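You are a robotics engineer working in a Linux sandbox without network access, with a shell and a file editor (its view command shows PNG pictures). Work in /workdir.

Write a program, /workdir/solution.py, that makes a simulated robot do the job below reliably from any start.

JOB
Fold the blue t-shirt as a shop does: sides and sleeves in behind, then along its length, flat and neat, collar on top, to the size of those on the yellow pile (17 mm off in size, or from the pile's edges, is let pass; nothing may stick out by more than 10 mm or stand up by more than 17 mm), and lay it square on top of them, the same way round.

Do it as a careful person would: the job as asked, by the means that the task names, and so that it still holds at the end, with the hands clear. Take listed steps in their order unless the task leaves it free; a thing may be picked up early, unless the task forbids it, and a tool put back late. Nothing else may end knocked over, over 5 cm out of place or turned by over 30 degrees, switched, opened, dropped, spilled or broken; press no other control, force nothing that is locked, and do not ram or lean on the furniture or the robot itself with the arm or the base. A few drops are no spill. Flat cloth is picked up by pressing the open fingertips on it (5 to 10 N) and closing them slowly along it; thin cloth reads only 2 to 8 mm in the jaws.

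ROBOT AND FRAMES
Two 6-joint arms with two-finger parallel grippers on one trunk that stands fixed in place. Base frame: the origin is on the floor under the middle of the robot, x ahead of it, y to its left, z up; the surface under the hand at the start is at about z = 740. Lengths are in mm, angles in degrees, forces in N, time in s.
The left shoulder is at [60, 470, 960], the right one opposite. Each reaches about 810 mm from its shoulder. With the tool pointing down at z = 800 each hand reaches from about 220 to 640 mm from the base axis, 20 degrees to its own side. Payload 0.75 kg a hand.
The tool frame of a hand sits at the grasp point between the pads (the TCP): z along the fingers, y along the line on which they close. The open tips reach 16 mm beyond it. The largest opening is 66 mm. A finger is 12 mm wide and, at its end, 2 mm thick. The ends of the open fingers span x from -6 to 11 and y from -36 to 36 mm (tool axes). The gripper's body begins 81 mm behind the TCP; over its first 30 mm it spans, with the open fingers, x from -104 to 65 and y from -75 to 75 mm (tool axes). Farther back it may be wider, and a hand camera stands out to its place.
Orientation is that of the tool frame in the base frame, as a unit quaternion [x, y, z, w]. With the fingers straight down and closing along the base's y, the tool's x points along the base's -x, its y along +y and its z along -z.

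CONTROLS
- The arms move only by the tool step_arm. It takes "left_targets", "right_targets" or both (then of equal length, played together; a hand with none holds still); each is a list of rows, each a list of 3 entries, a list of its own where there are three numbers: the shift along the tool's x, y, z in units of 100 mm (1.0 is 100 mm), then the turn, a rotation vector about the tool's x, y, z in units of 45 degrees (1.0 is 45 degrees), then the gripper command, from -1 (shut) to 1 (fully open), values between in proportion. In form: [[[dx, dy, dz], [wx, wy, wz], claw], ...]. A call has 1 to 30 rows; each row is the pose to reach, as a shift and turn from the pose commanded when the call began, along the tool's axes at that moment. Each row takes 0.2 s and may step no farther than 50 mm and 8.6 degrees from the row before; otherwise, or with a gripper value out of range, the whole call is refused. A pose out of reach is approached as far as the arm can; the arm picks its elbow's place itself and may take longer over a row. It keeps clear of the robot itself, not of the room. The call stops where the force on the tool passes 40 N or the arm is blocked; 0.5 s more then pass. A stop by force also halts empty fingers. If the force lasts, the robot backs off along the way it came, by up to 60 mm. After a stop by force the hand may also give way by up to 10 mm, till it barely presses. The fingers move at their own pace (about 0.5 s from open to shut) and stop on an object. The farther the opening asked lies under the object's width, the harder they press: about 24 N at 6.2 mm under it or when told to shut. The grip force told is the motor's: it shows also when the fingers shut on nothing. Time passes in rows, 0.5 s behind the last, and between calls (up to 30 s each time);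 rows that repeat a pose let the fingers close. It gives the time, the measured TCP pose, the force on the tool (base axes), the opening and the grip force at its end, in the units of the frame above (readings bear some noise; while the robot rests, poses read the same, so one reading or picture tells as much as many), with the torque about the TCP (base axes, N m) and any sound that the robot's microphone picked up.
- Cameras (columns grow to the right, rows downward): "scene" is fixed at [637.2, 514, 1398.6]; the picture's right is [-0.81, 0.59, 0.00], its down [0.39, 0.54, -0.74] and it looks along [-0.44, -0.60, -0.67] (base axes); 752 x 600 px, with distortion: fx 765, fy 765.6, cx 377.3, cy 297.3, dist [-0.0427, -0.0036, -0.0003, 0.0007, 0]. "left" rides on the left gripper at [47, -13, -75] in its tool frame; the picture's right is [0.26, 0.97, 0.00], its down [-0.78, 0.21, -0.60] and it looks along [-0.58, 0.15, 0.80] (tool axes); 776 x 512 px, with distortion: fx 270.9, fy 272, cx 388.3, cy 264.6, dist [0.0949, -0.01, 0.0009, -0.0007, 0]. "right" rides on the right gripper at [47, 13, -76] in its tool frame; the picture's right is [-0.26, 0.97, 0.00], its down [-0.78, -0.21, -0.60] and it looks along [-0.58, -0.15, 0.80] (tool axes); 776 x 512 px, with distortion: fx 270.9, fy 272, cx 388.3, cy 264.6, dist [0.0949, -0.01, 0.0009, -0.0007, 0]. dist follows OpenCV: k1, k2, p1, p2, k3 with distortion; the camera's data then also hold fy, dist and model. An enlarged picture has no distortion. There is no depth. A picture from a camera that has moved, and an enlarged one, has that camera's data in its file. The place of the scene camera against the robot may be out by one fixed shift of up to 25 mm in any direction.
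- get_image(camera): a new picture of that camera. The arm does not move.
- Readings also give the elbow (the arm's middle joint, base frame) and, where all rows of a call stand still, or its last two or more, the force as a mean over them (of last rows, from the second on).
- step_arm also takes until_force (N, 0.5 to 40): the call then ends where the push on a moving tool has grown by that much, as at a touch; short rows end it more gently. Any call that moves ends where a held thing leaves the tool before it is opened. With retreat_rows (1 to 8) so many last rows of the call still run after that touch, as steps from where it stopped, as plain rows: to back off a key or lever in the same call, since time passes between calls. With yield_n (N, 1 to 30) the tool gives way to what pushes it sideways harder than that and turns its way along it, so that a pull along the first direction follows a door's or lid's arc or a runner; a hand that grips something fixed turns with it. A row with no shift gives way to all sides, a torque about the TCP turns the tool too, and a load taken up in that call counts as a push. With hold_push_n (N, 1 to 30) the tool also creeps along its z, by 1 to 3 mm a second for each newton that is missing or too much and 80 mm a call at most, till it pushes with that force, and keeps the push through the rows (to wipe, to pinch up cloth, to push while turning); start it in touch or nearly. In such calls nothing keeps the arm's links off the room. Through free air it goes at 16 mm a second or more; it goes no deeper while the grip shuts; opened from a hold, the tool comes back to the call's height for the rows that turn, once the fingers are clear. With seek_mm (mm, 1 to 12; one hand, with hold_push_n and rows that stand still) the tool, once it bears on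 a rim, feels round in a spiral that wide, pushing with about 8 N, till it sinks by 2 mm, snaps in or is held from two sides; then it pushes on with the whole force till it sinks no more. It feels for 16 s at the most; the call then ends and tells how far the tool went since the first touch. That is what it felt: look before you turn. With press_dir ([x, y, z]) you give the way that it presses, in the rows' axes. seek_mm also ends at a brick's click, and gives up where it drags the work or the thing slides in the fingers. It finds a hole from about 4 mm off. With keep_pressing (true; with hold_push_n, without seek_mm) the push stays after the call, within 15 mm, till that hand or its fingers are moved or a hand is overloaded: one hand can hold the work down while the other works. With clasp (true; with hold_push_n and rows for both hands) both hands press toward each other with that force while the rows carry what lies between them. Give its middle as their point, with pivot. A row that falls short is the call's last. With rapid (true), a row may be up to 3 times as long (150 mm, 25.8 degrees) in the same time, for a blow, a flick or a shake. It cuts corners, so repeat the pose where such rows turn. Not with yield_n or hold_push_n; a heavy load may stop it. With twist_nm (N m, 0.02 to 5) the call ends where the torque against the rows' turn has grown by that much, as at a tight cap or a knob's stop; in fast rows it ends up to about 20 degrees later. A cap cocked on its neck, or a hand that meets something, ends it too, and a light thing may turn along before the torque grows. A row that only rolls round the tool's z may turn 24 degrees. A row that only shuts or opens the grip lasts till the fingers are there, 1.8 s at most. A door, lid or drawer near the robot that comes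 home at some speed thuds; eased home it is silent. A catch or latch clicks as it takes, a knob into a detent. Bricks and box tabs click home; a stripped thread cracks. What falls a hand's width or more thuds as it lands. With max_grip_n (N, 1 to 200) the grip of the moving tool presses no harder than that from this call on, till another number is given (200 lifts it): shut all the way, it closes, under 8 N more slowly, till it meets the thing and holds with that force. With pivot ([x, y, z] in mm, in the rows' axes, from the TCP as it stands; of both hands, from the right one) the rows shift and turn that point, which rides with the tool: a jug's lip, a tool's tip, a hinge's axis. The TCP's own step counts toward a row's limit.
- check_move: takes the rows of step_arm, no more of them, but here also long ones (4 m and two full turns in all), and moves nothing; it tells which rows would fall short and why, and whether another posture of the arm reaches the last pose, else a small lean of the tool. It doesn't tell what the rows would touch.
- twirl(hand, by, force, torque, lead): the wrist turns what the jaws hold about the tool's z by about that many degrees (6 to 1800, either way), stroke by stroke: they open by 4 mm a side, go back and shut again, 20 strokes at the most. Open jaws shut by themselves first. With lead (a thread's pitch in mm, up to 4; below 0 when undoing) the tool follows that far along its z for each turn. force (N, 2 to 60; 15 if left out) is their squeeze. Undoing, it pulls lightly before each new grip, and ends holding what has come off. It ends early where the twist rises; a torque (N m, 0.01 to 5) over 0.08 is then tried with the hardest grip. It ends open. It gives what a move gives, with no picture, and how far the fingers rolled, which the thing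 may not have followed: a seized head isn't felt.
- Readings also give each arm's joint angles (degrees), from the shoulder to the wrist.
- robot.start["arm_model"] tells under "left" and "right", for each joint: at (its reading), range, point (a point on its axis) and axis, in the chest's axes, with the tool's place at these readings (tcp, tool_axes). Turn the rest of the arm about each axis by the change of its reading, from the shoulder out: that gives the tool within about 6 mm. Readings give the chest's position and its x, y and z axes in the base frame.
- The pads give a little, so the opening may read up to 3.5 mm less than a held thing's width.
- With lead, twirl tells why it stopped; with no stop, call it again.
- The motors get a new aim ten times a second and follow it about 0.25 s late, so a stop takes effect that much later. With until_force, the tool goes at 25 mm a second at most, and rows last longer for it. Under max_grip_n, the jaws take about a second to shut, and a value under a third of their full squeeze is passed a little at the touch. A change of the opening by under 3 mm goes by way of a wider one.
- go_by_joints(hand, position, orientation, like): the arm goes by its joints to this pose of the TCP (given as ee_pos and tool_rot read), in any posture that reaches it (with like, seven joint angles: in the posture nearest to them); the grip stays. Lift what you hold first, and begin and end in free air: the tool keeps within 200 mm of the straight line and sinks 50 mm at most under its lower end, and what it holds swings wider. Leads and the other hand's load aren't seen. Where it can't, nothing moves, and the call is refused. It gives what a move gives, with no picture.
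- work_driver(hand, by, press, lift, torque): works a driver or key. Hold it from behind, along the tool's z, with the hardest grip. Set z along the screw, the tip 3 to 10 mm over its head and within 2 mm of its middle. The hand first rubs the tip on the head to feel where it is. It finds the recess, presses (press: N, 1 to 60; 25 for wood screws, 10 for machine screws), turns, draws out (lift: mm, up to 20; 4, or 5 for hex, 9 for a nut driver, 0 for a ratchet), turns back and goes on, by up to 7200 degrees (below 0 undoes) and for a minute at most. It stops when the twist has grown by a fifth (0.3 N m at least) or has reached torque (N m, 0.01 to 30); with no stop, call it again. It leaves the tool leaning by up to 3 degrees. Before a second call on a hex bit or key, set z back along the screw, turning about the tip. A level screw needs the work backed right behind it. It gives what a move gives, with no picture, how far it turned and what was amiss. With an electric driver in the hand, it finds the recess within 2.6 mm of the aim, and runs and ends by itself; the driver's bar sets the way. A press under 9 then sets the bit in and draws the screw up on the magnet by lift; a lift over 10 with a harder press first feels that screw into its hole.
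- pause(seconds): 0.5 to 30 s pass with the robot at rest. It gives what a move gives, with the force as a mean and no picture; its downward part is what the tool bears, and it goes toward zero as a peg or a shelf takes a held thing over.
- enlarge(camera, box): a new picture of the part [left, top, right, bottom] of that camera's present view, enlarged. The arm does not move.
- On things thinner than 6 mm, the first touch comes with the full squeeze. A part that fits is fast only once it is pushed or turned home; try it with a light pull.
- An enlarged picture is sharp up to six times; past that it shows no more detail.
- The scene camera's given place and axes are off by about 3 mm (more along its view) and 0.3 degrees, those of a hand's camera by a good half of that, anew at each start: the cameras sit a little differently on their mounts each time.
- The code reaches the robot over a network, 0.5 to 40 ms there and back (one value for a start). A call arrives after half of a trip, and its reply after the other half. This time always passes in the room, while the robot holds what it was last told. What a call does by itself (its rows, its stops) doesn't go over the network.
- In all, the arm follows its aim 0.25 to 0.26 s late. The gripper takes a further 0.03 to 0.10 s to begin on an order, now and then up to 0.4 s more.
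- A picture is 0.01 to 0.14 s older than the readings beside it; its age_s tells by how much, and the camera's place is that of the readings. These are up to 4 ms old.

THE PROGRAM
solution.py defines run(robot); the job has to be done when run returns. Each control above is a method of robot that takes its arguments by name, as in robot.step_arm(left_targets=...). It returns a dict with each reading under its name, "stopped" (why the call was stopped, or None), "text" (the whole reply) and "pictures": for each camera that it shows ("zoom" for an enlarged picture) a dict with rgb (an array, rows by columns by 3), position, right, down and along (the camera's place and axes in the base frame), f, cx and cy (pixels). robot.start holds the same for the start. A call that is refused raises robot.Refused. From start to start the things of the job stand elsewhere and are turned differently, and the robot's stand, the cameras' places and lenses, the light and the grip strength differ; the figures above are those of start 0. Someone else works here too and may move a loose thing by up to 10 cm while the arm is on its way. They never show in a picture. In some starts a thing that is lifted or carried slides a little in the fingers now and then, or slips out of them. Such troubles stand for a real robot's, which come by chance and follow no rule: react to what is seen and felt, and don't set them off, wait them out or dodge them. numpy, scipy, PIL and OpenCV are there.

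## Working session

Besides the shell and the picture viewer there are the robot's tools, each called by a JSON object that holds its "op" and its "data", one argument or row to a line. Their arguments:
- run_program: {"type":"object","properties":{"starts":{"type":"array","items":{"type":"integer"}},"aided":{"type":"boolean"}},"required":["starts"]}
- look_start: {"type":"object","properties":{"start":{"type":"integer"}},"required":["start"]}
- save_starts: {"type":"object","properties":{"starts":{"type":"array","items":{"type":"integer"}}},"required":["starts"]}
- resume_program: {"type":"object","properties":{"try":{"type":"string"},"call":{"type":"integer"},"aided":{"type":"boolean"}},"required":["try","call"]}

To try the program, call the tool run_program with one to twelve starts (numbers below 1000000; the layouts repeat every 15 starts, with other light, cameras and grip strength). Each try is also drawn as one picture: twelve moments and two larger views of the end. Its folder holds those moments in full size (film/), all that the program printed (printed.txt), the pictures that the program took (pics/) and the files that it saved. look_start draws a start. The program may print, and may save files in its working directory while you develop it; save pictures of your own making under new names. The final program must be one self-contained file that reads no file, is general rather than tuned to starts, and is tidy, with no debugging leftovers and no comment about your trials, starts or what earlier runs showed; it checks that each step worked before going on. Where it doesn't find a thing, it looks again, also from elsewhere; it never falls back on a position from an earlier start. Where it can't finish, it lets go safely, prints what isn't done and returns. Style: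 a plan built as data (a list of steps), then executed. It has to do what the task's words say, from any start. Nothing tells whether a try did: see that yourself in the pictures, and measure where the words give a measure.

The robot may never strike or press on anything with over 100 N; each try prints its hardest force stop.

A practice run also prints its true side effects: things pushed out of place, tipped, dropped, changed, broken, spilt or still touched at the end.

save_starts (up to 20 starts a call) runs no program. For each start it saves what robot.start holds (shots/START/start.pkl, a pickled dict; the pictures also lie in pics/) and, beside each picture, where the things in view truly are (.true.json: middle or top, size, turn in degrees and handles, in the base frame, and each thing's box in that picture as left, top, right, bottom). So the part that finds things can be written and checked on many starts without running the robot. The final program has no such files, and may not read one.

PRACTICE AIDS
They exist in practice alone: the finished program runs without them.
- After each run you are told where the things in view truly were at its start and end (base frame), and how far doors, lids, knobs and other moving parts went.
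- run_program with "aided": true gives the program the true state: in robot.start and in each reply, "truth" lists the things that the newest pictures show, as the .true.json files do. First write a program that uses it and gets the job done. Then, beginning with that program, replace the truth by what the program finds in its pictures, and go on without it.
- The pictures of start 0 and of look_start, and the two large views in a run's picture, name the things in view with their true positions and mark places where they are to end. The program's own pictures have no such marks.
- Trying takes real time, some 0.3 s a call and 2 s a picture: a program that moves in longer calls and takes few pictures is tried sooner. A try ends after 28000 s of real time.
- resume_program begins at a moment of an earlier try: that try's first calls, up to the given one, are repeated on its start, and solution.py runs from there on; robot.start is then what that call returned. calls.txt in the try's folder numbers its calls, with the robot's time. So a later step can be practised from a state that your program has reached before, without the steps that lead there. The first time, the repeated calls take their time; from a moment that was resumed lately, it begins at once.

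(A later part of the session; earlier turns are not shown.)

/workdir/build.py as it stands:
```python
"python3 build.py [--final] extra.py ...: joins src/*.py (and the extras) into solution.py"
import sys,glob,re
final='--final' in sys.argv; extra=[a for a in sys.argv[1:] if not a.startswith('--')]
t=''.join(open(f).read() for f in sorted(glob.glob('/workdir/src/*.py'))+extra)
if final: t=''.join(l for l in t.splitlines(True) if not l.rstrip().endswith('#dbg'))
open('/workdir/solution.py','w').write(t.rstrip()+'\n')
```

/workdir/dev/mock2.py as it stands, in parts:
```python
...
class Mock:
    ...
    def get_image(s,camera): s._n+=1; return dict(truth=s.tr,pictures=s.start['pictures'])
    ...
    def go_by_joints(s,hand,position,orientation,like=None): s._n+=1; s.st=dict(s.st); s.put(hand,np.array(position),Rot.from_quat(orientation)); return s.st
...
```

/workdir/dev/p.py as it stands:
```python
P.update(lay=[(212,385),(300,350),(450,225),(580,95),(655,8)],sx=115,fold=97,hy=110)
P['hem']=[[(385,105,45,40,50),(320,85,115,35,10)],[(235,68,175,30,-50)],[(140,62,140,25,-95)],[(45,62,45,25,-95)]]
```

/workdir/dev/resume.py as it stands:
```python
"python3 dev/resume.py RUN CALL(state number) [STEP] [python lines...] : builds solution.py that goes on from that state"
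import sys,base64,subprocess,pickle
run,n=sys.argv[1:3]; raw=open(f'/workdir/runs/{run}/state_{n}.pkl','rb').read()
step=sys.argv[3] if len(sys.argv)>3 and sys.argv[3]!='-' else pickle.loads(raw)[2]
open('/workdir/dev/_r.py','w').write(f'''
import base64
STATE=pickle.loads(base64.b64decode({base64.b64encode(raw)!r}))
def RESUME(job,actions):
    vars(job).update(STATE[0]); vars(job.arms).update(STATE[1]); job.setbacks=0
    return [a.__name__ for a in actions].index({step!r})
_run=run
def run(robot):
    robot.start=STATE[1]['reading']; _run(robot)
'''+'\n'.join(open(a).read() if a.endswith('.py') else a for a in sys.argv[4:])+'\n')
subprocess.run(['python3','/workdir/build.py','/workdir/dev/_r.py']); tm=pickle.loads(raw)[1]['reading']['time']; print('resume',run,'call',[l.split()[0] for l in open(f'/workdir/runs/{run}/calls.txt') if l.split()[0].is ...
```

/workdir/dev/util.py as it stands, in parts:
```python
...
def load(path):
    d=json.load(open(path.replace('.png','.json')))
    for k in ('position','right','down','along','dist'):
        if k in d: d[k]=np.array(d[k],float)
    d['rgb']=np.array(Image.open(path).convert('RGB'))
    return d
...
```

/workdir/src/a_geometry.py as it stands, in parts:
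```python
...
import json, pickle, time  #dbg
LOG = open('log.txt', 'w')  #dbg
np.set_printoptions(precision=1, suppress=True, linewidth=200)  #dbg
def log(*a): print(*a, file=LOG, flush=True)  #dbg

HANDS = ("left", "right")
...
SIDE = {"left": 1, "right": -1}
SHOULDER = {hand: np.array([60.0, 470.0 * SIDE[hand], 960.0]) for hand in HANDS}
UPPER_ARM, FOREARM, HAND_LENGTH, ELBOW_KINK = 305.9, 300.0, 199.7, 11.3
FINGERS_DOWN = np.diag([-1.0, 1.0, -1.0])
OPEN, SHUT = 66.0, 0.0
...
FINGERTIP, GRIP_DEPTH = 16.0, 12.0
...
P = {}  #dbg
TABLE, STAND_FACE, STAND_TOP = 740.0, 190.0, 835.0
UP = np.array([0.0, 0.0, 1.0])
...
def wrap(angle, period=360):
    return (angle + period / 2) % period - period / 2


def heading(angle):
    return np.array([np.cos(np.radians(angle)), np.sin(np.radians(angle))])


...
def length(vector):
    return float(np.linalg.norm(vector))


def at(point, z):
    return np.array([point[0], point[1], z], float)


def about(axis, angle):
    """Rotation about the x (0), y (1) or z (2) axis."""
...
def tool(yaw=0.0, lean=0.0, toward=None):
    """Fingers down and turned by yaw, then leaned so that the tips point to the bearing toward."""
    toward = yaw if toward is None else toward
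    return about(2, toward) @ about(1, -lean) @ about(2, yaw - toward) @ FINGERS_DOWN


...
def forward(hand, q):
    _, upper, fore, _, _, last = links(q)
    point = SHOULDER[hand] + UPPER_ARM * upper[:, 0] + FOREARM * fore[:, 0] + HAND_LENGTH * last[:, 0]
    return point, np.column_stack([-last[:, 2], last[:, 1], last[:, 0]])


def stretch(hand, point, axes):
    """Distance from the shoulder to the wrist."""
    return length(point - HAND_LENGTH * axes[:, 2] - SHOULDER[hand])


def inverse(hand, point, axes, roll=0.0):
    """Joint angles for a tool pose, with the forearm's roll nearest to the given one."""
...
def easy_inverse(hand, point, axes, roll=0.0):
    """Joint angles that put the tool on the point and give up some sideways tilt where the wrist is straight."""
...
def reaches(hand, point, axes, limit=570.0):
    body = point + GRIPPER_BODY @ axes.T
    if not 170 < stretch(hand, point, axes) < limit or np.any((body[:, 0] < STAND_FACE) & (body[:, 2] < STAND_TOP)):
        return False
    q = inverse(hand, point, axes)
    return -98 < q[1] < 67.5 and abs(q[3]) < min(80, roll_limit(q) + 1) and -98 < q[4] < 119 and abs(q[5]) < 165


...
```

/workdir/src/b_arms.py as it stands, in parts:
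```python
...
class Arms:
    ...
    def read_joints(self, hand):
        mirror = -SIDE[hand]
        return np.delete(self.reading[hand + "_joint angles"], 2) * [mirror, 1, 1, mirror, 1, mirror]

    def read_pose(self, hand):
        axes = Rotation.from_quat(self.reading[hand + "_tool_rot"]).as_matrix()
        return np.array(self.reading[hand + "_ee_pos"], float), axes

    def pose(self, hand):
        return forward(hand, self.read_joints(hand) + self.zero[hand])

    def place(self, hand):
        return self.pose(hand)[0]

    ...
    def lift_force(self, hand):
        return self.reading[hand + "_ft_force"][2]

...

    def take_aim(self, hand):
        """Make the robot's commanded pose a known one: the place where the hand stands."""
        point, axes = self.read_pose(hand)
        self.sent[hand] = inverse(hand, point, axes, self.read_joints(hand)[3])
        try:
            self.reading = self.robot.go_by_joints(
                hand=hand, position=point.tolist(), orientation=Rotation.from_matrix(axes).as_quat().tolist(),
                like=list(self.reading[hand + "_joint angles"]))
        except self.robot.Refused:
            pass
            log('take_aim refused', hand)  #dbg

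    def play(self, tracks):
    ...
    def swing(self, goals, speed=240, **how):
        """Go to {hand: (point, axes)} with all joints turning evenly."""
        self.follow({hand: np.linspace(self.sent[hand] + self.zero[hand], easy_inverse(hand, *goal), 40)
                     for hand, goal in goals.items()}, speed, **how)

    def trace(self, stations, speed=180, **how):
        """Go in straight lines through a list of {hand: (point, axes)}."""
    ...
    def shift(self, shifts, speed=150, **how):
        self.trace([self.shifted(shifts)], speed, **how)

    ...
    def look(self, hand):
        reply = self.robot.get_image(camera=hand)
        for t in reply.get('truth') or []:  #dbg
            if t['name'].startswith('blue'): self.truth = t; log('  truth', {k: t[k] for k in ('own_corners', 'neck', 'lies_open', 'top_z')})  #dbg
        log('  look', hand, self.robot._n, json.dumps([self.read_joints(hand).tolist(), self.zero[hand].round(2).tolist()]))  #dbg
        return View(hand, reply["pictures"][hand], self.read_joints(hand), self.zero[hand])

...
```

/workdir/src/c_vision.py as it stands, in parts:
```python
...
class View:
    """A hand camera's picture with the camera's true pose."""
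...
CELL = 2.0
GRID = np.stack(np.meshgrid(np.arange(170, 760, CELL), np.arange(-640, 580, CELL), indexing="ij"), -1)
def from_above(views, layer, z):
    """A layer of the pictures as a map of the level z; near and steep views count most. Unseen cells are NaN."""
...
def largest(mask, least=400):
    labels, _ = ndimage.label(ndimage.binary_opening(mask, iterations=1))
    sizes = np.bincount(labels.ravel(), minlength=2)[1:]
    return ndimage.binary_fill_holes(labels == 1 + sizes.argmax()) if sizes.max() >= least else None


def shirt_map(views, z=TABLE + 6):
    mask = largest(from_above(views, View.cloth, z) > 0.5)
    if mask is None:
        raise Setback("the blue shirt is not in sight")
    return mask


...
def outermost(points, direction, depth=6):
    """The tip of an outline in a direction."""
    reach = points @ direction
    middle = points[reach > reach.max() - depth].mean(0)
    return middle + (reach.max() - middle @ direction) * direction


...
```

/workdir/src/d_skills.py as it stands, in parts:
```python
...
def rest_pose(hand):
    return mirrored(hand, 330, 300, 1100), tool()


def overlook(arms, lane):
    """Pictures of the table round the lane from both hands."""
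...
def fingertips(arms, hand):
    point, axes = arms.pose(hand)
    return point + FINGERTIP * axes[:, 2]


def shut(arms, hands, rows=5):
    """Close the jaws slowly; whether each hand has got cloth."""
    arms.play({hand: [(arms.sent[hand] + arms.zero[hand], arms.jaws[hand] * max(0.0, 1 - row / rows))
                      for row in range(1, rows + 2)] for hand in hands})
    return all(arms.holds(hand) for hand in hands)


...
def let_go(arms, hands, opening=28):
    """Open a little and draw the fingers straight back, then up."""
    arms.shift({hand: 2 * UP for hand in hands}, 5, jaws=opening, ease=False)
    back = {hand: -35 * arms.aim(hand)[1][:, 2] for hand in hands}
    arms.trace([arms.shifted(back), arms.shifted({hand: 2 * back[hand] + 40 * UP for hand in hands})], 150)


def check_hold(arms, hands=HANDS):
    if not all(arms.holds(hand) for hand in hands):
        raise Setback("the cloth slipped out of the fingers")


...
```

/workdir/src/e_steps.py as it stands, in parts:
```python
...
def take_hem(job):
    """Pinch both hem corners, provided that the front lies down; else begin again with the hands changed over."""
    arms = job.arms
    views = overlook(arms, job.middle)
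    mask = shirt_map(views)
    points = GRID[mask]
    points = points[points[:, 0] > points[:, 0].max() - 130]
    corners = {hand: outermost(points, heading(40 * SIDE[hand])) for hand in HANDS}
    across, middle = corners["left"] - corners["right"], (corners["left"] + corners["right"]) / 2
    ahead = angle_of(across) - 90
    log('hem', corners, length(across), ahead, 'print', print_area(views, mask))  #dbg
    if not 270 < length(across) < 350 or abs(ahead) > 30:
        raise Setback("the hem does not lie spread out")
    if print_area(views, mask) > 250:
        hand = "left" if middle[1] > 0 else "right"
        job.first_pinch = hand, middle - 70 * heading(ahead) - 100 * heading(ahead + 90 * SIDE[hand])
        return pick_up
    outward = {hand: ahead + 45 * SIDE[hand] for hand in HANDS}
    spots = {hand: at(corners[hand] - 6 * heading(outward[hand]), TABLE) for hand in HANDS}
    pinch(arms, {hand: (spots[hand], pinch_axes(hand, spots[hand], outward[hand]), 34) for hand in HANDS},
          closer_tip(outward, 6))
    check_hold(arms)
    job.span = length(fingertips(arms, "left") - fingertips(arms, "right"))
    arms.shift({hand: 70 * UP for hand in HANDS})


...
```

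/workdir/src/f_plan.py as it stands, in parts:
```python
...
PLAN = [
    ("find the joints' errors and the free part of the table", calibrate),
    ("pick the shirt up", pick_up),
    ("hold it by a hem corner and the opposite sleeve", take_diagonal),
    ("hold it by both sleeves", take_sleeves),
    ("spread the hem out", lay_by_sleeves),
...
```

```bash
cd /workdir; python3 - <<'E'
import json,glob
for s in range(15):
    T={}
    for f in glob.glob(f'/workdir/shots/{s}/pics/*.true.json'):
        d=json.load(open(f)); d=d if isinstance(d,list) else d.get('things',d)
        for t in d: T[t['name']]=t
    if s==0: print(T)
    print(s,[(k[:10],[round(v) for v in (t.get('middle') or t.get('top') or t.get('neck') or [0,0])[:2]]) for k,t in T.items()])
E
cat > dev/q2.py <<'E'
def peek(arms, tag):
    R = arms.robot.get_image(camera='scene').get('truth') or []
    T = [t for t in R if t['name'].startswith('blue')]
    log('peek', tag, [fingertips(arms, h).round() for h in HANDS], *[[t[k] for k in ('own_corners', 'neck', 'top_z')] for t in T], [(t.get('middle') or t.get('top'), t.get('turn')) for t in R if 'yellow' in t['name']])
def sideways(hand, yaw, lean, roll, ahead=0.0):
    return tool(ahead - SIDE[hand] * yaw, lean) @ about(2, SIDE[hand] * roll)

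def lower_tip(point, axes, opening):
    return point + FINGERTIP * axes[:, 2] - np.sign(axes[2, 1]) * (opening / 2 + 2) * axes[:, 1]

def scoop(arms, edges, axes, depth, opening=OPEN):
    inward = {h: at(axes[h][:2, 2] / length(axes[h][:2, 2]), 0) for h in edges}
    def poses(along, up):
        return {h: (edges[h] + along * inward[h] + up * UP - lower_tip(0, axes[h], opening), axes[h]) for h in edges}
    arms.swing(poses(-25, 90), jaws=opening)
    arms.trace([poses(-16, 25)], 120)
    arms.shift({h: poses(-14, 2)[h][0] - arms.place(h) for h in edges}, 60)
    arms.shift({h: (depth + 16) * inward[h] + max(0, arms.lift_force(h) - 4) / 2 * UP for h in edges}, 60)
    log('scoop', {h: lower_tip(*arms.pose(h), opening) - edges[h] for h in edges}); peek(arms, 'scooped')
    return shut(arms, list(edges))

def held(hand, tips, axes):
    return tips - FINGERTIP * axes[:, 2], axes

def rectangle(mask):
    (x, y), size, angle = cv2.minAreaRect(np.float32(GRID[mask]))
    ahead = wrap(angle, 90)
    return np.array([x, y]), ahead, np.array(size if abs(angle - ahead) < 45 else size[::-1]) + CELL

def find_pile(arms):
    views = []
    for y in (200, 330):
        point = np.array([330, y, 1150.0])
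        arms.swing({"left": (point, tool(0, 0))})
        views.append(arms.look("left"))
    mask = largest((from_above(views, View.yellow, TABLE + 38) > 0.5) & (from_above(views, View.yellow, TABLE + 8) > 0.5))
    log('pile', rectangle(mask))
    return rectangle(mask)

def flip_packet(job):
    arms = job.arms
    pile, turn, _ = find_pile(arms)
    mask = shirt_map(overlook(arms, job.centre), TABLE + 15)
    peek(arms, 'packet')
    centre, ahead, size = rectangle(mask)
    log('packet', centre, ahead, size)
    grip = centre + (P['s2'] - size[0] / 2) * heading(ahead)
    edges = {h: at(grip + size[1] / 2 * heading(ahead + 90 * SIDE[h]), TABLE) for h in HANDS}
    scoop(arms, edges, {h: sideways(h, 75, 50, 60, ahead) for h in HANDS}, P['d2'])
    log('widths', [arms.reading[h + '_width'] for h in HANDS])
    check_hold(arms)
    side = {h: (fingertips(arms, h)[:2] - grip) @ heading(ahead + 90) + SIDE[h] * P['taut'] for h in HANDS}
    def station(middle, z, way, roll, yaw=(75, 75), lean=(50, 50)):
        return {h: held(h, at(middle + side[h] * heading(way + 90), TABLE + z), sideways(h, y, l, roll, way)) for h, y, l in zip(HANDS, yaw, lean)}
    arms.trace([station(grip + (15, 0), 65, ahead, 55), station(grip + (50, 0), 130, ahead, 30), station(grip + (85, 0), 215, ahead, 0)], 100)
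    peek(arms, 'lifted')
    goal = pile + (size[0] / 2 - P['s2']) * heading(turn)
    shy = np.array(P['shy'], float)
    def over(back, z, roll):
        return station(goal + shy - back * heading(turn), 42 + z, turn, roll, (75, 68), (45, 60))
    arms.trace([over(140, 185, 0)], 120); peek(arms, 'over')
    arms.trace([over(125, 130, -15), over(70, 85, -50), over(25, 50, -75), over(0, 35, -85)], 80); peek(arms, 'laid')
    let_go(arms, ['right'], 50); peek(arms, 'right off')
    arms.shift({'left': at(-shy, 0)}, 50); peek(arms, 'dragged')
    let_go(arms, ['left'], 50)
    arms.swing({'right': rest_pose('right')})
    find_pile(arms); peek(arms, 'flipped')
PLAN[-1:] = [('y', flip_packet)]
P.update(taut=4, s2=85, d2=14, shy=(-20,-70))
E
cat > /tmp/t.py <<'E'
exec(open('/workdir/src/a_geometry.py').read().replace("LOG = open('log.txt', 'w')","LOG=None"))
def sideways(hand, yaw, lean, roll, ahead=0.0):
    return tool(ahead - SIDE[hand] * yaw, lean) @ about(2, SIDE[hand] * roll)
for h,p,yaw,lean,roll in [('left',(305,50,765),75,50,60),('right',(305,-90,765),75,50,60),('left',(390,50,955),75,50,0),('right',(390,-90,955),75,50,0),('left',(270,330,967),75,45,0),('right',(270,205,967),68,60,0),('left',(410,330,817),75,45,-85),('right',(410,205,817),68,60,-85),('left',(430,400,817),75,45,-85),('left',(550,220,817),75,45,-85),('right',(540,70,817),68,60,-85)]:
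    a=sideways(h,yaw,lean,roll); q=np.array(p)-16*a[:,2]
    print(h,p,inverse(h,q,a).round(),easy_inverse(h,q,a).round(),round(stretch(h,q,a)),reaches(h,q,a,590))
E
python3 /tmp/t.py; python3 dev/resume.py 051_start7 19 flip_packet dev/p.py dev/q1.py dev/q2.py
```

```text
{'blue t-shirt': {'name': 'blue t-shirt', 'centre': [482.0, 110.0, 768.0], 'corners': [[362.0, 56.0, 744.0], [509.0, -7.0, 757.0], [579.0, 182.0, 755.0], [480.0, 209.0, 783.0]], 'top_z': 819.0, 'own_corners': [[515.0, 40.0, 742.0], [441.0, 100.0, 741.0], [560.0, 149.0, 741.0], [531.0, 112.0, 776.0]], 'lies_open': 0.22, 'neck': [524.0, 123.0, 769.0], 'box': [-55, -28, 245, 182]}, 'folded yellow t-shirt': {'name': 'folded yellow t-shirt', 'centre': [428.0, 342.0, 750.0], 'size': [189.0, 229.0, 21.0], 'yaw': -89.0, 'tilt': 0, 'foot_top_z': [738.0, 762.0], 'box': [461, -3, 495, 125]}, 'red tape gun': {'name': 'red tape gun', 'centre': [589.0, -256.0, 769.0], 'size': [307.0, 125.0, 58.0], 'yaw': 10.0, 'tilt': 0, 'foot_top_z': [740.0, 798.0], 'handles': [[500.0, -289.0, 769.0]]}, 'brown carton left bottom flap': {'name': 'brown carton left bottom flap', 'centre': [305.0, -405.0, 749.0], 'handles': [[270.0, -432.0, 750.0]], 'moves': 'turns', 'axis': [0.0, -1.0, 0.03], 'pivot': [348.0, -405.0, 749.0], 'now': 0.0, 'shut_open': [90.0, 0.0]}, 'brown carton left wall': {'name': 'brown carton left wall', 'centre': [395.0, -405.0, 749.0], 'moves': 'turns', 'axis': [-1.0, 0.0, 0.0], 'pivot': [395.0, -490.0, 750.0], 'now': 2.0, 'shut_open': [90.0, 0.0]}, 'brown carton left top flap': {'name': 'brown carton left top flap', 'centre': [485.0, -405.0, 749.0], 'handles': [[520.0, -405.0, 749.0]], 'moves': 'turns', 'axis': [0.0, 1.0, -0.03], 'pivot': [442.0, -405.0, 749.0], 'now': 0.0, 'shut_open': [90.0, 0.0]}}
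0 [('blue t-shi', [524, 123]), ('folded yel', [0, 0]), ('red tape g', [0, 0]), ('brown cart', [0, 0]), ('brown cart', [0, 0]), ('brown cart', [0, 0])]
1 [('blue t-shi', [477, 102]), ('folded yel', [0, 0]), ('red tape g', [0, 0]), ('brown cart', [0, 0]), ('brown cart', [0, 0]), ('brown cart', [0, 0])]
2 [('blue t-shi', [519, -42]), ('red tape g', [0, 0]), ('folded yel', [0, 0]), ('brown cart', [0, 0]), ('brown cart', [0, 0]), ('brown cart', [0, 0]), ('brown cart', [0, 0]), ('brown cart', [0, 0]), ('brown cart', [0, 0])]
3 [('blue t-shi', [343, 70]), ('folded yel', [0, 0]), ('red tape g', [0, 0])]
4 [('blue t-shi', [476, -2]), ('folded yel', [0, 0])]
5 [('blue t-shi', [448, -105]), ('folded yel', [0, 0]), ('light swit', [0, 0])]
6 [('blue t-shi', [457, 79]), ('folded yel', [0, 0])]
7 [('blue t-shi', [447, 87]), ('folded yel', [0, 0]), ('red tape g', [0, 0])]
8 [('blue t-shi', [374, 10]), ('folded yel', [0, 0]), ('red tape g', [0, 0])]
9 [('blue t-shi', [432, 51]), ('folded yel', [0, 0]), ('red tape g', [0, 0]), ('brown cart', [0, 0]), ('brown cart', [0, 0]), ('brown cart', [0, 0])]
10 [('blue t-shi', [476, -131]), ('folded yel', [0, 0])]
11 [('blue t-shi', [563, -110]), ('folded yel', [0, 0]), ('red tape g', [0, 0]), ('brown cart', [0, 0]), ('brown cart', [0, 0]), ('brown cart', [0, 0])]
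12 [('blue t-shi', [411, 95]), ('folded yel', [0, 0]), ('red tape g', [0, 0]), ('brown cart', [0, 0]), ('brown cart', [0, 0]), ('brown cart', [0, 0])]
13 [('blue t-shi', [464, -70]), ('folded yel', [0, 0]), ('red tape g', [0, 0]), ('brown cart', [0, 0]), ('brown cart', [0, 0])]
14 [('blue t-shi', [485, 167]), ('folded yel', [0, 0]), ('red tape g', [0, 0]), ('brown cart', [0, 0]), ('brown cart', [0, 0]), ('brown cart', [0, 0])]
left (305, 50, 765) [-52.  33. 124.  37. -30.  42.] [-52.  33. 124.  37. -30.  42.] 334 True
right (305, -90, 765) [ 47.  30. 131. -39. -34. -45.] [ 47.  30. 131. -39. -34. -45.] 304 True
left (390, 50, 955) [-42.  13. 106. -59.  29.  78.] [-42.  13. 106. -59.  29.  78.] 410 True
right (390, -90, 955) [ 37.   9. 112.  63.  32. -85.] [ 37.   9. 112.  63.  32. -85.] 386 True
left (270, 330, 967) [  2. -30. 146. -50.  64. 101.] [  2. -30. 146. -50.  64. 101.] 234 True
right (270, 205, 967) [ 74.  38.  68. -22.  15.  24.] [ 74.  38.  68. -22.  15.  24.] 533 True
left (410, 330, 817) [  1.  19. 130. -72.  46.  50.] [  1.  19. 130. -72.  46.  50.] 311 True
right (410, 205, 817) [61. 64. 48. 37. 10. 45.] [61. 64. 47. 25. 10. 57.] 576 False
left (430, 400, 817) [ 13.  22. 123. -61.  54.  50.] [ 13.  22. 123. -61.  54.  50.] 340 True
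left (550, 220, 817) [-13.  38.  92. -62.  45.  21.] [-13.  38.  92. -62.  45.  21.] 462 True
right (540, 70, 817) [42. 58. 60. 80. 23. -8.] [43. 57. 59. 57. 21. 15.] 551 False
resume 051_start7 call ['188'] flip_packet
```

```bash
cd /workdir; sed -i "s/\[(t.get('middle') or t.get('top'), t.get('turn')) for t in R/[(t['centre'], t['yaw']) for t in R/" dev/q2.py; python3 dev/resume.py 051_start7 19 flip_packet dev/p.py dev/q1.py dev/q2.py
```

```text
resume 051_start7 call ['188'] flip_packet
```

{"op": "resume_program", "data": {
  "try": "051_start7",
  "call": 188,
  "aided": true
}}

```text
start 7: the program ran to its end; ended at 347 s after 17 calls; force stops 1, the hardest at 49 N; side effects: boat tee is still touched; picture: runs/052_start7/film.png
truly, at the start (base frame, mm): blue t-shirt middle [423.0, 50.0, 768.0], its own corners (two of the hem, then the upper outer ends) [[493.0, 16.0, 742.0], [396.0, 16.0, 741.0], [459.0, 129.0, 741.0], [460.0, 83.0, 777.0]], the middle of its top edge [447.0, 87.0, 769.0], 22% lying open; folded yellow t-shirt middle [399.0, 338.0, 771.0], turned -90.0 degrees; folded yellow t-shirt middle [409.0, 341.0, 750.0], turned -93.0 degrees; red tape gun middle [539.0, -306.0, 769.0], turned 10.0 degrees
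truly, at the end (base frame, mm): blue t-shirt middle [359.0, -15.0, 755.0], its own corners (two of the hem, then the upper outer ends) [[282.0, -68.0, 756.0], [291.0, 51.0, 767.0], [319.0, 27.0, 754.0], [339.0, -51.0, 768.0]], the middle of its top edge [237.0, -13.0, 742.0], 28% lying open; folded yellow t-shirt middle [399.0, 338.0, 771.0], turned -90.0 degrees; folded yellow t-shirt middle [409.0, 341.0, 750.0], turned -93.0 degrees; red tape gun middle [539.0, -306.0, 769.0], turned 10.0 degrees; brown carton left wall middle [345.0, -455.0, 749.0], turned to 2.0 degrees (shut 90.0, open 0.0); brown carton left bottom flap middle [255.0, -455.0, 749.0], turned to 0.0 degrees (shut 90.0, open 0.0); brown carton left top flap middle [435.0, -455.0, 749.0], turned to 0.0 degrees (shut 90.0, open 0.0); brown carton middle [345.0, -490.0, 742.0], turned -90.0 degrees; brown carton front bottom flap middle [251.0, -490.0, 742.0], turned to 0.0 degrees (shut 90.0, open 0.0)
truly, parts that move: brown carton left top flap turns from 90 (shut) to 0 (open) degrees: 0 at the start, 0 to 0 on the way, 0 at the end; brown carton front top flap turns from 90 (shut) to 0 (open) degrees: 0 at the start, 0 to 0 on the way, 0 at the end; brown carton left wall turns from 90 (shut) to 0 (open) degrees: 2 at the start, 2 to 2 on the way, 2 at the end; brown carton left bottom flap turns from 90 (shut) to 0 (open) degrees: 0 at the start, 0 to 0 on the way, 0 at the end; brown carton front bottom flap turns from 90 (shut) to 0 (open) degrees: 0 at the start, 0 to 0 on the way, 0 at the end; light switch rocker turns from -7 (shut) to 7 (open) degrees: 7 at the start, 7 to 7 on the way, 7 at the end
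y: a move was cut short
```

```bash
cd /workdir; cat dev/sl.sh; grep -v "look \|truth\|^left_\|^right_\|chest\|allow" runs/052_start7/log.txt | cut -c1-230; tail -5 runs/052_start7/calls.txt | cut -c1-400
```

```text
#!/bin/bash
# short log
grep -v "^  look" runs/$1/log.txt | sed -n "/===== ${2:-pick_up}/,\$p" | grep -v "${3:-^  t=}" | sed "s/'//g; s/\.0\b//g; s/own_corners: //; s/array//g" | uniq | cut -c1-190
===== flip_packet call 1 t 323.4
  t=328.5 r=2 #2 l [ 330.  200. 1150.] err [  1.1  -3.6 -15.4] rot 2 w 35.9 F [0.2, -0.6, -1.9] q [-45.   8.  63.   0. 110. -45.]
  t=330.1 r=4 #4 l [ 330.  330. 1150.] err [ 3.1 -3.4 -5.5] rot 1 w 35.9 F [3.4, -1.8, 3.1] q [-27.  -8.  82.   0. 106. -27.]
pile (array([393.3, 333.6]), -1.2188644409179688, array([213.4, 178.1]))
  t=334.8 r=8 #6 l [ 385.  138. 1180.] err [ 1.   2.4 -9.7] rot 2 w 64.4 F [-3.5, 4.2, -4.0] q [-48.  12.  54.   5.  94. -27.]
  t=334.8 r=8 #6 r [ 385. -202. 1180.] err [-1.   0.8 -7.5] rot 1 w 64.3 F [-5.6, -4.9, -6.7] q [ 41.  12.  51.  -4. 108.  20.]
  t=336.4 r=10 #9 l [ 290.  138. 1180.] err [  5.6  -0.9 -13.8] rot 2 w 64.4 F [3.4, -3.0, 1.6] q [-55.  11.  52.   0. 111. -35.]
  t=336.4 r=10 #9 r [ 290. -202. 1180.] err [ 6.2  2.3 -7.9] rot 1 w 64.3 F [3.9, 5.6, 3.7] q [ 49.   4.  62.   0. 115.  29.]
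peek packet [array([ 296.,  136., 1150.]), array([ 296., -200., 1156.])] [[[282.0, -68.0, 756.0], [291.0, 51.0, 767.0], [319.0, 27.0, 754.0], [339.0, -51.0, 768.0]], [237.0, -13.0, 742.0], 804.0] []
packet [339.9 -22.5] 2.0825653076171875 [233.4 200.5]
  t=341.3 r=15 #13 l [316.  99. 864.] err [-1.2  1.3 -3.1] rot 1 w 64.4 F [0.0, -0.3, 1.7] q [-47.  15. 130.  61. -23.  18.]
  t=341.3 r=15 #13 r [ 325. -145.  864.] err [-1.7 -1.6 -3.4] rot 1 w 64.3 F [-0.3, 2.1, 2.1] q [ 37.  12. 134. -75. -30. -15.]
  t=342.9 r=16 #14 l [319.  90. 799.] err [-2.3  6.  -5.9] rot 1 w 64.4 F [-2.9, 4.0, 1.4] q [-48.  27. 128.  42. -29.  38.]
  t=342.9 r=16 #14 r [ 327. -136.  799.] err [-2.8 -5.9 -4.1] rot 1 w 64.3 F [-2.3, -2.6, 2.9] q [ 38.  26. 132. -57. -35. -36.]
  t=344.0 r=18 #15 l [322.  82. 781.] err [-1.1  7.5 -7.2] rot 2 w 64.4 F [-0.7, 2.8, 3.2] q [-48.  31. 126.  40. -30.  41.]
  t=344.0 r=18 #15 r [ 330. -128.  780.] err [-2.7 -8.9 -2.1] rot 1 w 64.3 F [-9.0, -14.0, 17.6] q [ 39.  30. 130. -53. -36. -39.]
  t=345.1 r=21 #16 l [330.  53. 781.] err [-8.3 29.9 -6.4] rot 1 w 64.4 F [1.2, -2.0, 0.1] q [-50.  34. 119.  41. -27.  37.]
  t=345.1 r=21 #16 r [337. -99. 786.] err [ -7.4 -35.4  -8. ] rot 2 w 64.3 F [2.6, -0.9, -0.1] q [ 42.  31. 125. -55. -32. -34.]
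STOP time: 345.1
stops so far: 1, the hardest at 49 N
stopped in row 4 (right hand): the force on the tool passed its limit at 49 N (the readings are from after the stop); the commanded pose is now the measured one
SETBACK a move was cut short
201 342.9 s step_arm
202 344.0 s step_arm
203 345.1 s step_arm
204 345.9 s go_by_joints
205 346.6 s go_by_joints
```

```bash
cd /workdir; python3 - <<'E'
s=open('dev/q2.py').read()
a=s.index("    arms.shift({h: poses(-14, 2)"); b=s.index("    log('scoop'")
s=s[:a]+'''    arms.shift({h: poses(-14, 7)[h][0] - arms.place(h) for h in edges}, 60)
    for _ in range(6):
        loose = [h for h in edges if arms.lift_force(h) < 7]
        if not loose:
            break
        arms.shift({h: -3 * UP for h in loose})
    touch = {h: arms.place(h)[2] for h in edges}
    arms.trace([{h: (at(poses(along, 0)[h][0], touch[h] + P['clear']), axes[h]) for h in edges} for along in (-14, depth + 6)], 60)
    log('touch', touch, {h: arms.place(h)[2] for h in edges})
'''+s[b:]
s=s.replace("sideways(h, 75, 50, 60, ahead)","sideways(h, 75, 54, 70, ahead)").replace("taut=4,","clear=11, taut=4,")
s=s.replace("R = arms.robot.get_image(camera='scene').get('truth') or []","R = arms.robot.get_image(camera='scene').get('truth') or []").replace("if 'yellow' in t['name']","if 'yellow' in t['name'] and 'yaw' in t")
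open('dev/q2.py','w').write(s)
E
python3 dev/resume.py 051_start7 19 flip_packet dev/p.py dev/q1.py dev/q2.py
```

```text
resume 051_start7 call ['188'] flip_packet
```

{"op": "resume_program", "data": {
  "try": "051_start7",
  "call": 188,
  "aided": true
}}

```text
start 7: the program ran to its end; ended at 384 s after 36 calls; force stops 0; side effects: none; picture: runs/053_start7/film.png
truly, at the start (base frame, mm): blue t-shirt middle [423.0, 50.0, 768.0], its own corners (two of the hem, then the upper outer ends) [[493.0, 16.0, 742.0], [396.0, 16.0, 741.0], [459.0, 129.0, 741.0], [460.0, 83.0, 777.0]], the middle of its top edge [447.0, 87.0, 769.0], 22% lying open; folded yellow t-shirt middle [399.0, 338.0, 771.0], turned -90.0 degrees; folded yellow t-shirt middle [409.0, 341.0, 750.0], turned -93.0 degrees; red tape gun middle [539.0, -306.0, 769.0], turned 10.0 degrees
truly, at the end (base frame, mm): blue t-shirt middle [332.0, 267.0, 773.0], its own corners (two of the hem, then the upper outer ends) [[456.0, 329.0, 807.0], [448.0, 407.0, 819.0], [231.0, 223.0, 754.0], [309.0, 194.0, 768.0]], the middle of its top edge [221.0, 138.0, 742.0], 43% lying open; brown carton left wall middle [345.0, -455.0, 749.0], turned to 2.0 degrees (shut 90.0, open 0.0); brown carton left bottom flap middle [255.0, -455.0, 749.0], turned to 0.0 degrees (shut 90.0, open 0.0); brown carton left top flap middle [435.0, -455.0, 749.0], turned to 0.0 degrees (shut 90.0, open 0.0); red tape gun middle [539.0, -306.0, 769.0], turned 10.0 degrees; brown carton middle [345.0, -490.0, 742.0], turned -90.0 degrees; folded yellow t-shirt middle [399.0, 338.0, 771.0], turned -90.0 degrees; brown carton front bottom flap middle [251.0, -490.0, 742.0], turned to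 0.0 degrees (shut 90.0, open 0.0); brown carton front top flap middle [439.0, -490.0, 742.0], turned to 0.0 degrees (shut 90.0, open 0.0); folded yellow t-shirt middle [409.0, 341.0, 750.0], turned -93.0 degrees
truly, parts that move: brown carton left bottom flap turns from 90 (shut) to 0 (open) degrees: 0 at the start, 0 to 0 on the way, 0 at the end; brown carton left wall turns from 90 (shut) to 0 (open) degrees: 2 at the start, 2 to 2 on the way, 2 at the end; brown carton left top flap turns from 90 (shut) to 0 (open) degrees: 0 at the start, 0 to 0 on the way, 0 at the end; brown carton front bottom flap turns from 90 (shut) to 0 (open) degrees: 0 at the start, 0 to 0 on the way, 0 at the end; brown carton front top flap turns from 90 (shut) to 0 (open) degrees: 0 at the start, 0 to 0 on the way, 0 at the end; light switch rocker turns from -7 (shut) to 7 (open) degrees: 7 at the start, 7 to 7 on the way, 7 at the end
y: a move was cut short
```

```bash
cd /workdir; R=$(ls runs | tail -1); grep -v "look \|truth\|^left_\|^right_\|chest\|allow" runs/$R/log.txt | sed -n '/^packet/,$p' | cut -c1-230; cat dev/sc.py
```

```text
packet [339.8 -25. ] 3.066485643386841 [234.5 202.1]
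  t=341.3 r=15 #13 l [308.  96. 866.] err [-2.1  0.6 -3.3] rot 1 w 64.4 F [-0.5, -0.6, 1.6] q [-48.  15. 133.  47. -26.  41.]
  t=341.3 r=15 #13 r [ 321. -148.  866.] err [-1.8 -1.6 -2.7] rot 0 w 64.3 F [-0.3, 1.7, 2.9] q [ 36.  13. 136. -69. -36. -33.]
  t=342.8 r=16 #14 l [311.  87. 801.] err [-2.   6.9 -6.6] rot 2 w 64.4 F [-2.0, 3.8, 2.2] q [-49.  28. 130.  34. -35.  55.]
  t=342.8 r=16 #14 r [ 323. -140.  801.] err [-3.7 -6.7 -3.9] rot 1 w 64.3 F [-2.4, -2.3, 3.1] q [ 37.  27. 134. -54. -41. -51.]
  t=343.7 r=16 #15 l [313.  78. 790.] err [-1.4  7.5 -7.2] rot 2 w 64.4 F [-1.6, 1.8, 3.3] q [-50.  31. 128.  32. -35.  56.]
  t=343.7 r=16 #15 r [ 327. -131.  787.] err [-2.2 -6.5 -4.5] rot 1 w 64.3 F [-1.5, -2.6, 3.5] q [ 38.  30. 132. -52. -41. -52.]
  t=344.4 r=18 #16 l [313.  78. 787.] err [-1.4  6.4 -7.2] rot 2 w 64.4 F [-1.0, 2.0, 2.3] q [-50.  31. 128.  32. -36.  57.]
  t=344.4 r=18 #16 r [ 327. -131.  784.] err [-2.3 -6.3 -4.8] rot 1 w 64.3 F [-3.0, -2.0, 3.9] q [ 38.  31. 132. -52. -42. -53.]
  t=345.1 r=18 #17 l [313.  78. 784.] err [-2.2  6.5 -7. ] rot 2 w 64.4 F [-1.4, 2.3, 3.8] q [-50.  32. 128.  32. -36.  57.]
  t=345.1 r=18 #17 r [ 327. -131.  781.] err [-2.3 -6.1 -1.9] rot 1 w 63.9 F [-8.1, -11.5, 14.9] q [ 38.  31. 132. -51. -42. -53.]
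  t=345.9 r=19 #18 l [313.  78. 781.] err [-1.7  6.1 -4.5] rot 2 w 64.3 F [-4.0, 8.7, 11.0] q [-50.  33. 128.  31. -36.  58.]
  t=347.6 r=23 #19 l [322.  53. 787.] err [-1.1  6.8 -6.8] rot 1 w 64.4 F [-1.8, 3.6, 1.3] q [-51.  33. 122.  33. -32.  54.]
  t=347.6 r=23 #19 r [ 330. -104.  790.] err [-1.4 -6.7 -6.1] rot 1 w 64.3 F [-2.5, -3.4, 1.5] q [ 41.  31. 128. -51. -38. -49.]
touch {'left': np.float64(776.0618499494096), 'right': np.float64(779.4079996987442)} {'left': np.float64(780.2747999174138), 'right': np.float64(784.3171777967086)}
scoop {'left': array([  4.7, -11.7,   4.4]), 'right': array([ 2.5, 12.3,  8.5])}
peek scooped [array([325.,  47., 771.]), array([331., -99., 775.])] [[[282.0, -68.0, 756.0], [292.0, 52.0, 767.0], [319.0, 27.0, 754.0], [339.0, -51.0, 768.0]], [237.0, -13.0, 742.0], 804.0] [([399.0, 338.0, 771.0], -90.0), ([409.
  t=355.3 r=56 #21 l [322.  53. 787.] err [-2.7  4.4 -7.5] rot 1 w 5.1 F [-1.7, 2.4, 1.5] q [-51.  33. 122.  33. -32.  54.]
  t=355.3 r=56 #21 r [ 330. -104.  790.] err [-0.5 -4.7 -6.4] rot 1 w 4.6 F [-2.4, -1.9, 1.4] q [ 41.  31. 128. -51. -38. -49.]
widths [5.1, 4.6]
  t=358.6 r=71 #22 l [389.  56. 974.] err [ -4.8   0.4 -23.1] rot 3 w 4.8 F [-1.1, -0.5, -2.7] q [-45.  11. 114.  80. -19. -63.]
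  t=358.6 r=71 #22 r [ 394. -114.  965.] err [ -3.8  -1.3 -19.1] rot 2 w 4.4 F [-0.7, 0.0, -3.7] q [  34.    9.  111. -117.  -37.   91.]
peek lifted [array([389.,  44., 942.]), array([ 392., -103.,  936.])] [[[352.0, -61.0, 926.0], [366.0, 34.0, 959.0], [319.0, 26.0, 757.0], [339.0, -53.0, 769.0]], [237.0, -13.0, 742.0], 984.0] [([399.0, 338.0, 771.0], -90.0), ([40
  t=363.6 r=91 #24 l [264. 352. 978.] err [-1.4 -2.9 -2.7] rot 1 w 4.8 F [3.1, -1.4, 0.0] q [  6. -30. 146. 130. -67. -76.]
  t=363.6 r=91 #24 r [258. 178. 975.] err [  0.3  -6.3 -14.3] rot 2 w 4.4 F [-0.1, -6.9, 0.9] q [ 75.  35.  73. -32.  14.  35.]
peek over [array([266., 338., 964.]), array([264., 184., 952.])] [[[231.0, 232.0, 939.0], [241.0, 326.0, 980.0], [231.0, 217.0, 754.0], [307.0, 191.0, 771.0]], [224.0, 130.0, 742.0], 1000.0] [([399.0, 338.0, 771.0], -90.0), ([409.
  t=367.4 r=110 #26 l [404. 349. 828.] err [-6.4  0.2 -3.4] rot 1 w 4.9 F [-4.5, -1.7, 0.8] q [   3.   19.  129.  110.  -48. -129.]
  t=367.4 r=110 #26 r [398. 175. 825.] err [ -8.9  -2.1 -17.1] rot 2 w 4.2 F [-5.5, -4.3, 3.3] q [62. 59. 57. 10.  4. 73.]
peek laid [array([400., 338., 813.]), array([396., 185., 799.])] [[[383.0, 234.0, 819.0], [413.0, 331.0, 843.0], [231.0, 217.0, 754.0], [311.0, 192.0, 767.0]], [224.0, 131.0, 742.0], 848.0] [([399.0, 338.0, 771.0], -90.0), ([409.0
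  t=369.1 r=120 #28 r [398. 175. 827.] err [ -4.8  -4.8 -20.5] rot 2 w 50.2 F [-4.1, -2.8, 1.5] q [62. 59. 57.  9.  4. 73.]
  t=370.9 r=128 #29 r [371. 121. 902.] err [ -0.9  -3.  -26.1] rot 2 w 50.2 F [3.6, 5.8, -3.8] q [62. 39. 81.  2.  1. 80.]
peek right off [array([401., 338., 814.]), array([376., 130., 867.])] [[[421.0, 252.0, 813.0], [422.0, 327.0, 839.0], [231.0, 217.0, 754.0], [311.0, 193.0, 767.0]], [224.0, 131.0, 742.0], 841.0] [([399.0, 338.0, 771.0], -90.0), ([
  t=373.4 r=140 #31 l [424. 419. 828.] err [-7.6 -4.9 -4. ] rot 1 w 4.8 F [-4.5, -2.2, 1.0] q [  15.   22.  123.  120.  -55. -130.]
peek dragged [array([419., 403., 813.]), array([376., 129., 867.])] [[[456.0, 328.0, 808.0], [441.0, 392.0, 838.0], [231.0, 224.0, 754.0], [309.0, 194.0, 768.0]], [221.0, 138.0, 742.0], 841.0] [([399.0, 338.0, 771.0], -90.0), ([40
  t=375.4 r=149 #33 l [424. 419. 830.] err [-5.9 -2.3 -5.2] rot 1 w 49.6 F [-2.9, -0.3, 0.3] q [  15.   22.  123.  121.  -55. -130.]
  t=377.1 r=151 #34 l [413. 467. 920.] err [ -5.4  -5.5 -11.2] rot 2 w 49.6 F [0.5, 0.4, -2.9] q [  23.   10.  118.  132.  -70. -141.]
  t=380.2 r=153 #35 r [ 330. -300. 1100.] err [ 2.1  1.9 -8.9] rot 1 w 50.2 F [3.1, 2.4, 2.6] q [32. -7. 91.  0. 97. 32.]
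  t=383.0 r=154 #36 l [ 330.  200. 1150.] err [316.7 235.7 -67. ] rot 73 w 49.6 F [0.4, 0.6, -0.3] q [-45.   8.  63.   0. 110. -45.]
STOP time: 383.0
left hand out of reach, approached as far as the arm can: row 11 (row 11: the arm can't take that pose from this posture; short by 22.0 mm and 6.0 degrees)
SETBACK a move was cut short
"python3 dev/sc.py RUN [scene idx list] [hand idx list] z : scene pictures + top views"
import sys; sys.path.insert(0,'/workdir/dev')
from lib import *
run='/workdir/runs/'+sys.argv[1]
fs=sorted(glob.glob(run+'/pics/*scene.png'))
idx=[i for i in eval(sys.argv[2]) if -len(fs)<=i<len(fs)]
def crop(im):
    l=np.log(im+6.); m=ndimage.binary_opening(l[...,2]-l[...,0]>.55,iterations=2); r,c=np.nonzero(m)
    if len(r)<50 or os.environ.get('FULL'): return cv2.resize(im,(420,335),interpolation=cv2.INTER_AREA)
    r0=int(np.clip(np.median(r)-190,0,im.shape[0]-335)); c0=int(np.clip(np.median(c)-210,0,im.shape[1]-420)); return im[r0:r0+335,c0:c0+420]
ims=[crop(load(fs[i])['rgb']) for i in idx]
N=[os.path.basename(fs[i]) for i in idx]
if len(sys.argv)>3:
    V=views_of(run)
    for g in eval(sys.argv[3]):
        if not -len(V)<=g[0]<len(V): continue
        vs=[V[i] for i in g]; z=float(sys.argv[4]) if len(sys.argv)>4 else 750
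        ims.append(mosaic(vs,z)); N.append(vs[0].n)
if not ims: ims=[cv2.resize(np.array(Image.open(sorted(glob.glob(run+'/film/*.png'))[-1]).convert('RGB'))[:,70:570],(420,335))]
sheet([np.uint8(255*(i/255.)**.75) for i in ims],min(3,len(ims)),names=N+['end'])
```

```bash
cd /workdir; python3 dev/sc.py 053_start7 "[0,1,2,3,4]" "[[2,3,4,5]]" 755
```

```text
(no output)
```

View /workdir/view/a.png

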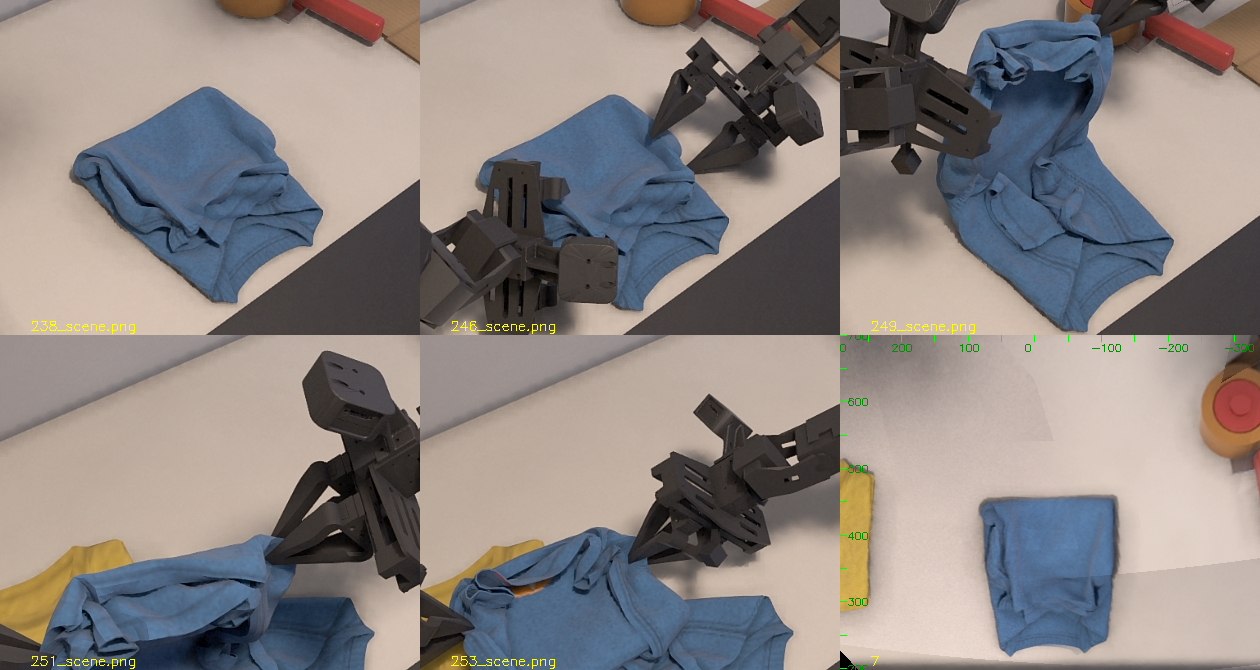

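```bash
cd /workdir; python3 - <<'E'
s=open('dev/q2.py').read()
a=s.index("    edges = {h: at(grip"); b=s.index("    log('widths'")
s=s[:a]+'''    points = GRID[mask]
    row = points[np.abs((points - grip) @ heading(ahead)) < 8]
    edges = {h: at(outermost(row, heading(ahead + 90 * SIDE[h]), 3), TABLE) for h in HANDS}
    log('edges', edges)
    scoop(arms, edges, {h: sideways(h, 75, 57, 78, ahead) for h in HANDS}, P['d2'])
'''+s[b:]
s=s.replace("station(grip + (15, 0), 65, ahead, 55), station(grip + (50, 0), 130, ahead, 30), station(grip + (85, 0), 215, ahead, 0)]",
 "station(grip + (10, 0), 65, ahead, 60, lean=(55, 60)), station(grip + (45, 0), 130, ahead, 30, lean=(52, 68)), station(grip + (85, 0), 215, ahead, 0, lean=(50, 76))]")
s=s.replace('''    def over(back, z, roll):
        return station(goal + shy - back * heading(turn), 42 + z, turn, roll, (75, 68), (45, 60))''','''    def over(back, z, roll):
        return station(goal + shy - back * heading(turn), 42 + z, turn, roll, (75, 68), (45, 58 + z / 10))''')
s=s.replace("    peek(arms, 'lifted')\n","    peek(arms, 'lifted')\n    if PEEK[0]['neck'][2] < 800: return\n").replace("    log('peek', tag,","    PEEK[:] = T\n    log('peek', tag,").replace("def peek(","PEEK = []\ndef peek(")
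s=s.replace("clear=11","clear=7").replace("d2=14","d2=20")
open('dev/q2.py','w').write(s)
s=open('src/b_arms.py').read()
s=s.replace('''    def take_aim(self, hand):
        """Make the robot's commanded pose a known one: the place where the hand stands."""
        point, axes = self.read_pose(hand)
        self.sent[hand] = inverse(hand, point, axes, self.read_joints(hand)[3])
        try:
            self.reading = self.robot.go_by_joints(
                hand=hand, position=point.tolist(), orientation=Rotation.from_matrix(axes).as_quat().tolist(),
                like=list(self.reading[hand + "_joint angles"]))
        except self.robot.Refused:
            pass
            log('take_aim refused', hand)  #dbg
''','''    def go_by_joints(self, hand, q):
        point, axes = forward(hand, q)
        self.reading = self.robot.go_by_joints(
            hand=hand, position=point.tolist(), orientation=Rotation.from_matrix(axes).as_quat().tolist(),
            like=np.insert(q * MIRROR[hand], 2, 0).tolist())
        self.sent[hand] = q

    def take_aim(self, hand):
        """Make the robot's commanded pose a known one: the place where the hand stands."""
        self.sent[hand] = inverse(hand, *self.read_pose(hand), self.read_joints(hand)[3])
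        try:
            self.go_by_joints(hand, self.sent[hand])
        except self.robot.Refused:
            pass
            log('take_aim refused', hand)  #dbg
''').replace('''        mirror = -SIDE[hand]
        return np.delete(self.reading[hand + "_joint angles"], 2) * [mirror, 1, 1, mirror, 1, mirror]
''','''        return np.delete(self.reading[hand + "_joint angles"], 2) * MIRROR[hand]
''').replace('''        """Go to {hand: (point, axes)} with all joints turning evenly."""
''','''        """Go to {hand: (point, axes)} with all joints turning evenly."""
        for hand, goal in goals.items():
            if abs(self.read_joints(hand)[3]) > 90 or abs(self.read_joints(hand)[3] - self.sent[hand][3]) > 60:
                self.go_by_joints(hand, easy_inverse(hand, *goal) - self.zero[hand])
''')
open('src/b_arms.py','w').write(s)
s=open('src/a_geometry.py').read()
s=s.replace('''UPPER_ARM, FOREARM''','''MIRROR = {"left": np.array([-1, 1, 1, -1, 1, -1]), "right": np.ones(6)}
UPPER_ARM, FOREARM''',1)
open('src/a_geometry.py','w').write(s)
E
python3 dev/resume.py 051_start7 19 flip_packet dev/p.py dev/q1.py dev/q2.py
```

```text
resume 051_start7 call ['188'] flip_packet
```

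{"op": "resume_program", "data": {
  "try": "051_start7",
  "call": 188,
  "aided": true
}}

```text
start 7: the program ran to its end; ended at 349 s after 20 calls; force stops 1, the hardest at 40 N; side effects: none; picture: runs/054_start7/film.png
truly, at the start (base frame, mm): blue t-shirt middle [423.0, 50.0, 768.0], its own corners (two of the hem, then the upper outer ends) [[493.0, 16.0, 742.0], [396.0, 16.0, 741.0], [459.0, 129.0, 741.0], [460.0, 83.0, 777.0]], the middle of its top edge [447.0, 87.0, 769.0], 22% lying open; folded yellow t-shirt middle [399.0, 338.0, 771.0], turned -90.0 degrees; folded yellow t-shirt middle [409.0, 341.0, 750.0], turned -93.0 degrees; red tape gun middle [539.0, -306.0, 769.0], turned 10.0 degrees
truly, at the end (base frame, mm): blue t-shirt middle [359.0, -15.0, 755.0], its own corners (two of the hem, then the upper outer ends) [[282.0, -68.0, 756.0], [291.0, 52.0, 767.0], [319.0, 27.0, 754.0], [339.0, -51.0, 768.0]], the middle of its top edge [237.0, -13.0, 742.0], 28% lying open; folded yellow t-shirt middle [399.0, 338.0, 771.0], turned -90.0 degrees; folded yellow t-shirt middle [409.0, 341.0, 750.0], turned -93.0 degrees; red tape gun middle [539.0, -306.0, 769.0], turned 10.0 degrees; brown carton left wall middle [345.0, -455.0, 749.0], turned to 2.0 degrees (shut 90.0, open 0.0); brown carton left bottom flap middle [255.0, -455.0, 749.0], turned to 0.0 degrees (shut 90.0, open 0.0); brown carton left top flap middle [435.0, -455.0, 749.0], turned to 0.0 degrees (shut 90.0, open 0.0); brown carton middle [345.0, -490.0, 742.0], turned -90.0 degrees; brown carton front bottom flap middle [251.0, -490.0, 742.0], turned to 0.0 degrees (shut 90.0, open 0.0)
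truly, parts that move: brown carton left bottom flap turns from 90 (shut) to 0 (open) degrees: 0 at the start, 0 to 0 on the way, 0 at the end; brown carton left wall turns from 90 (shut) to 0 (open) degrees: 2 at the start, 2 to 2 on the way, 2 at the end; brown carton left top flap turns from 90 (shut) to 0 (open) degrees: 0 at the start, 0 to 0 on the way, 0 at the end; brown carton front bottom flap turns from 90 (shut) to 0 (open) degrees: 0 at the start, 0 to 0 on the way, 0 at the end; brown carton front top flap turns from 90 (shut) to 0 (open) degrees: 0 at the start, 0 to 0 on the way, 0 at the end; light switch rocker turns from -7 (shut) to 7 (open) degrees: 7 at the start, 7 to 7 on the way, 7 at the end
y: a move was cut short
```

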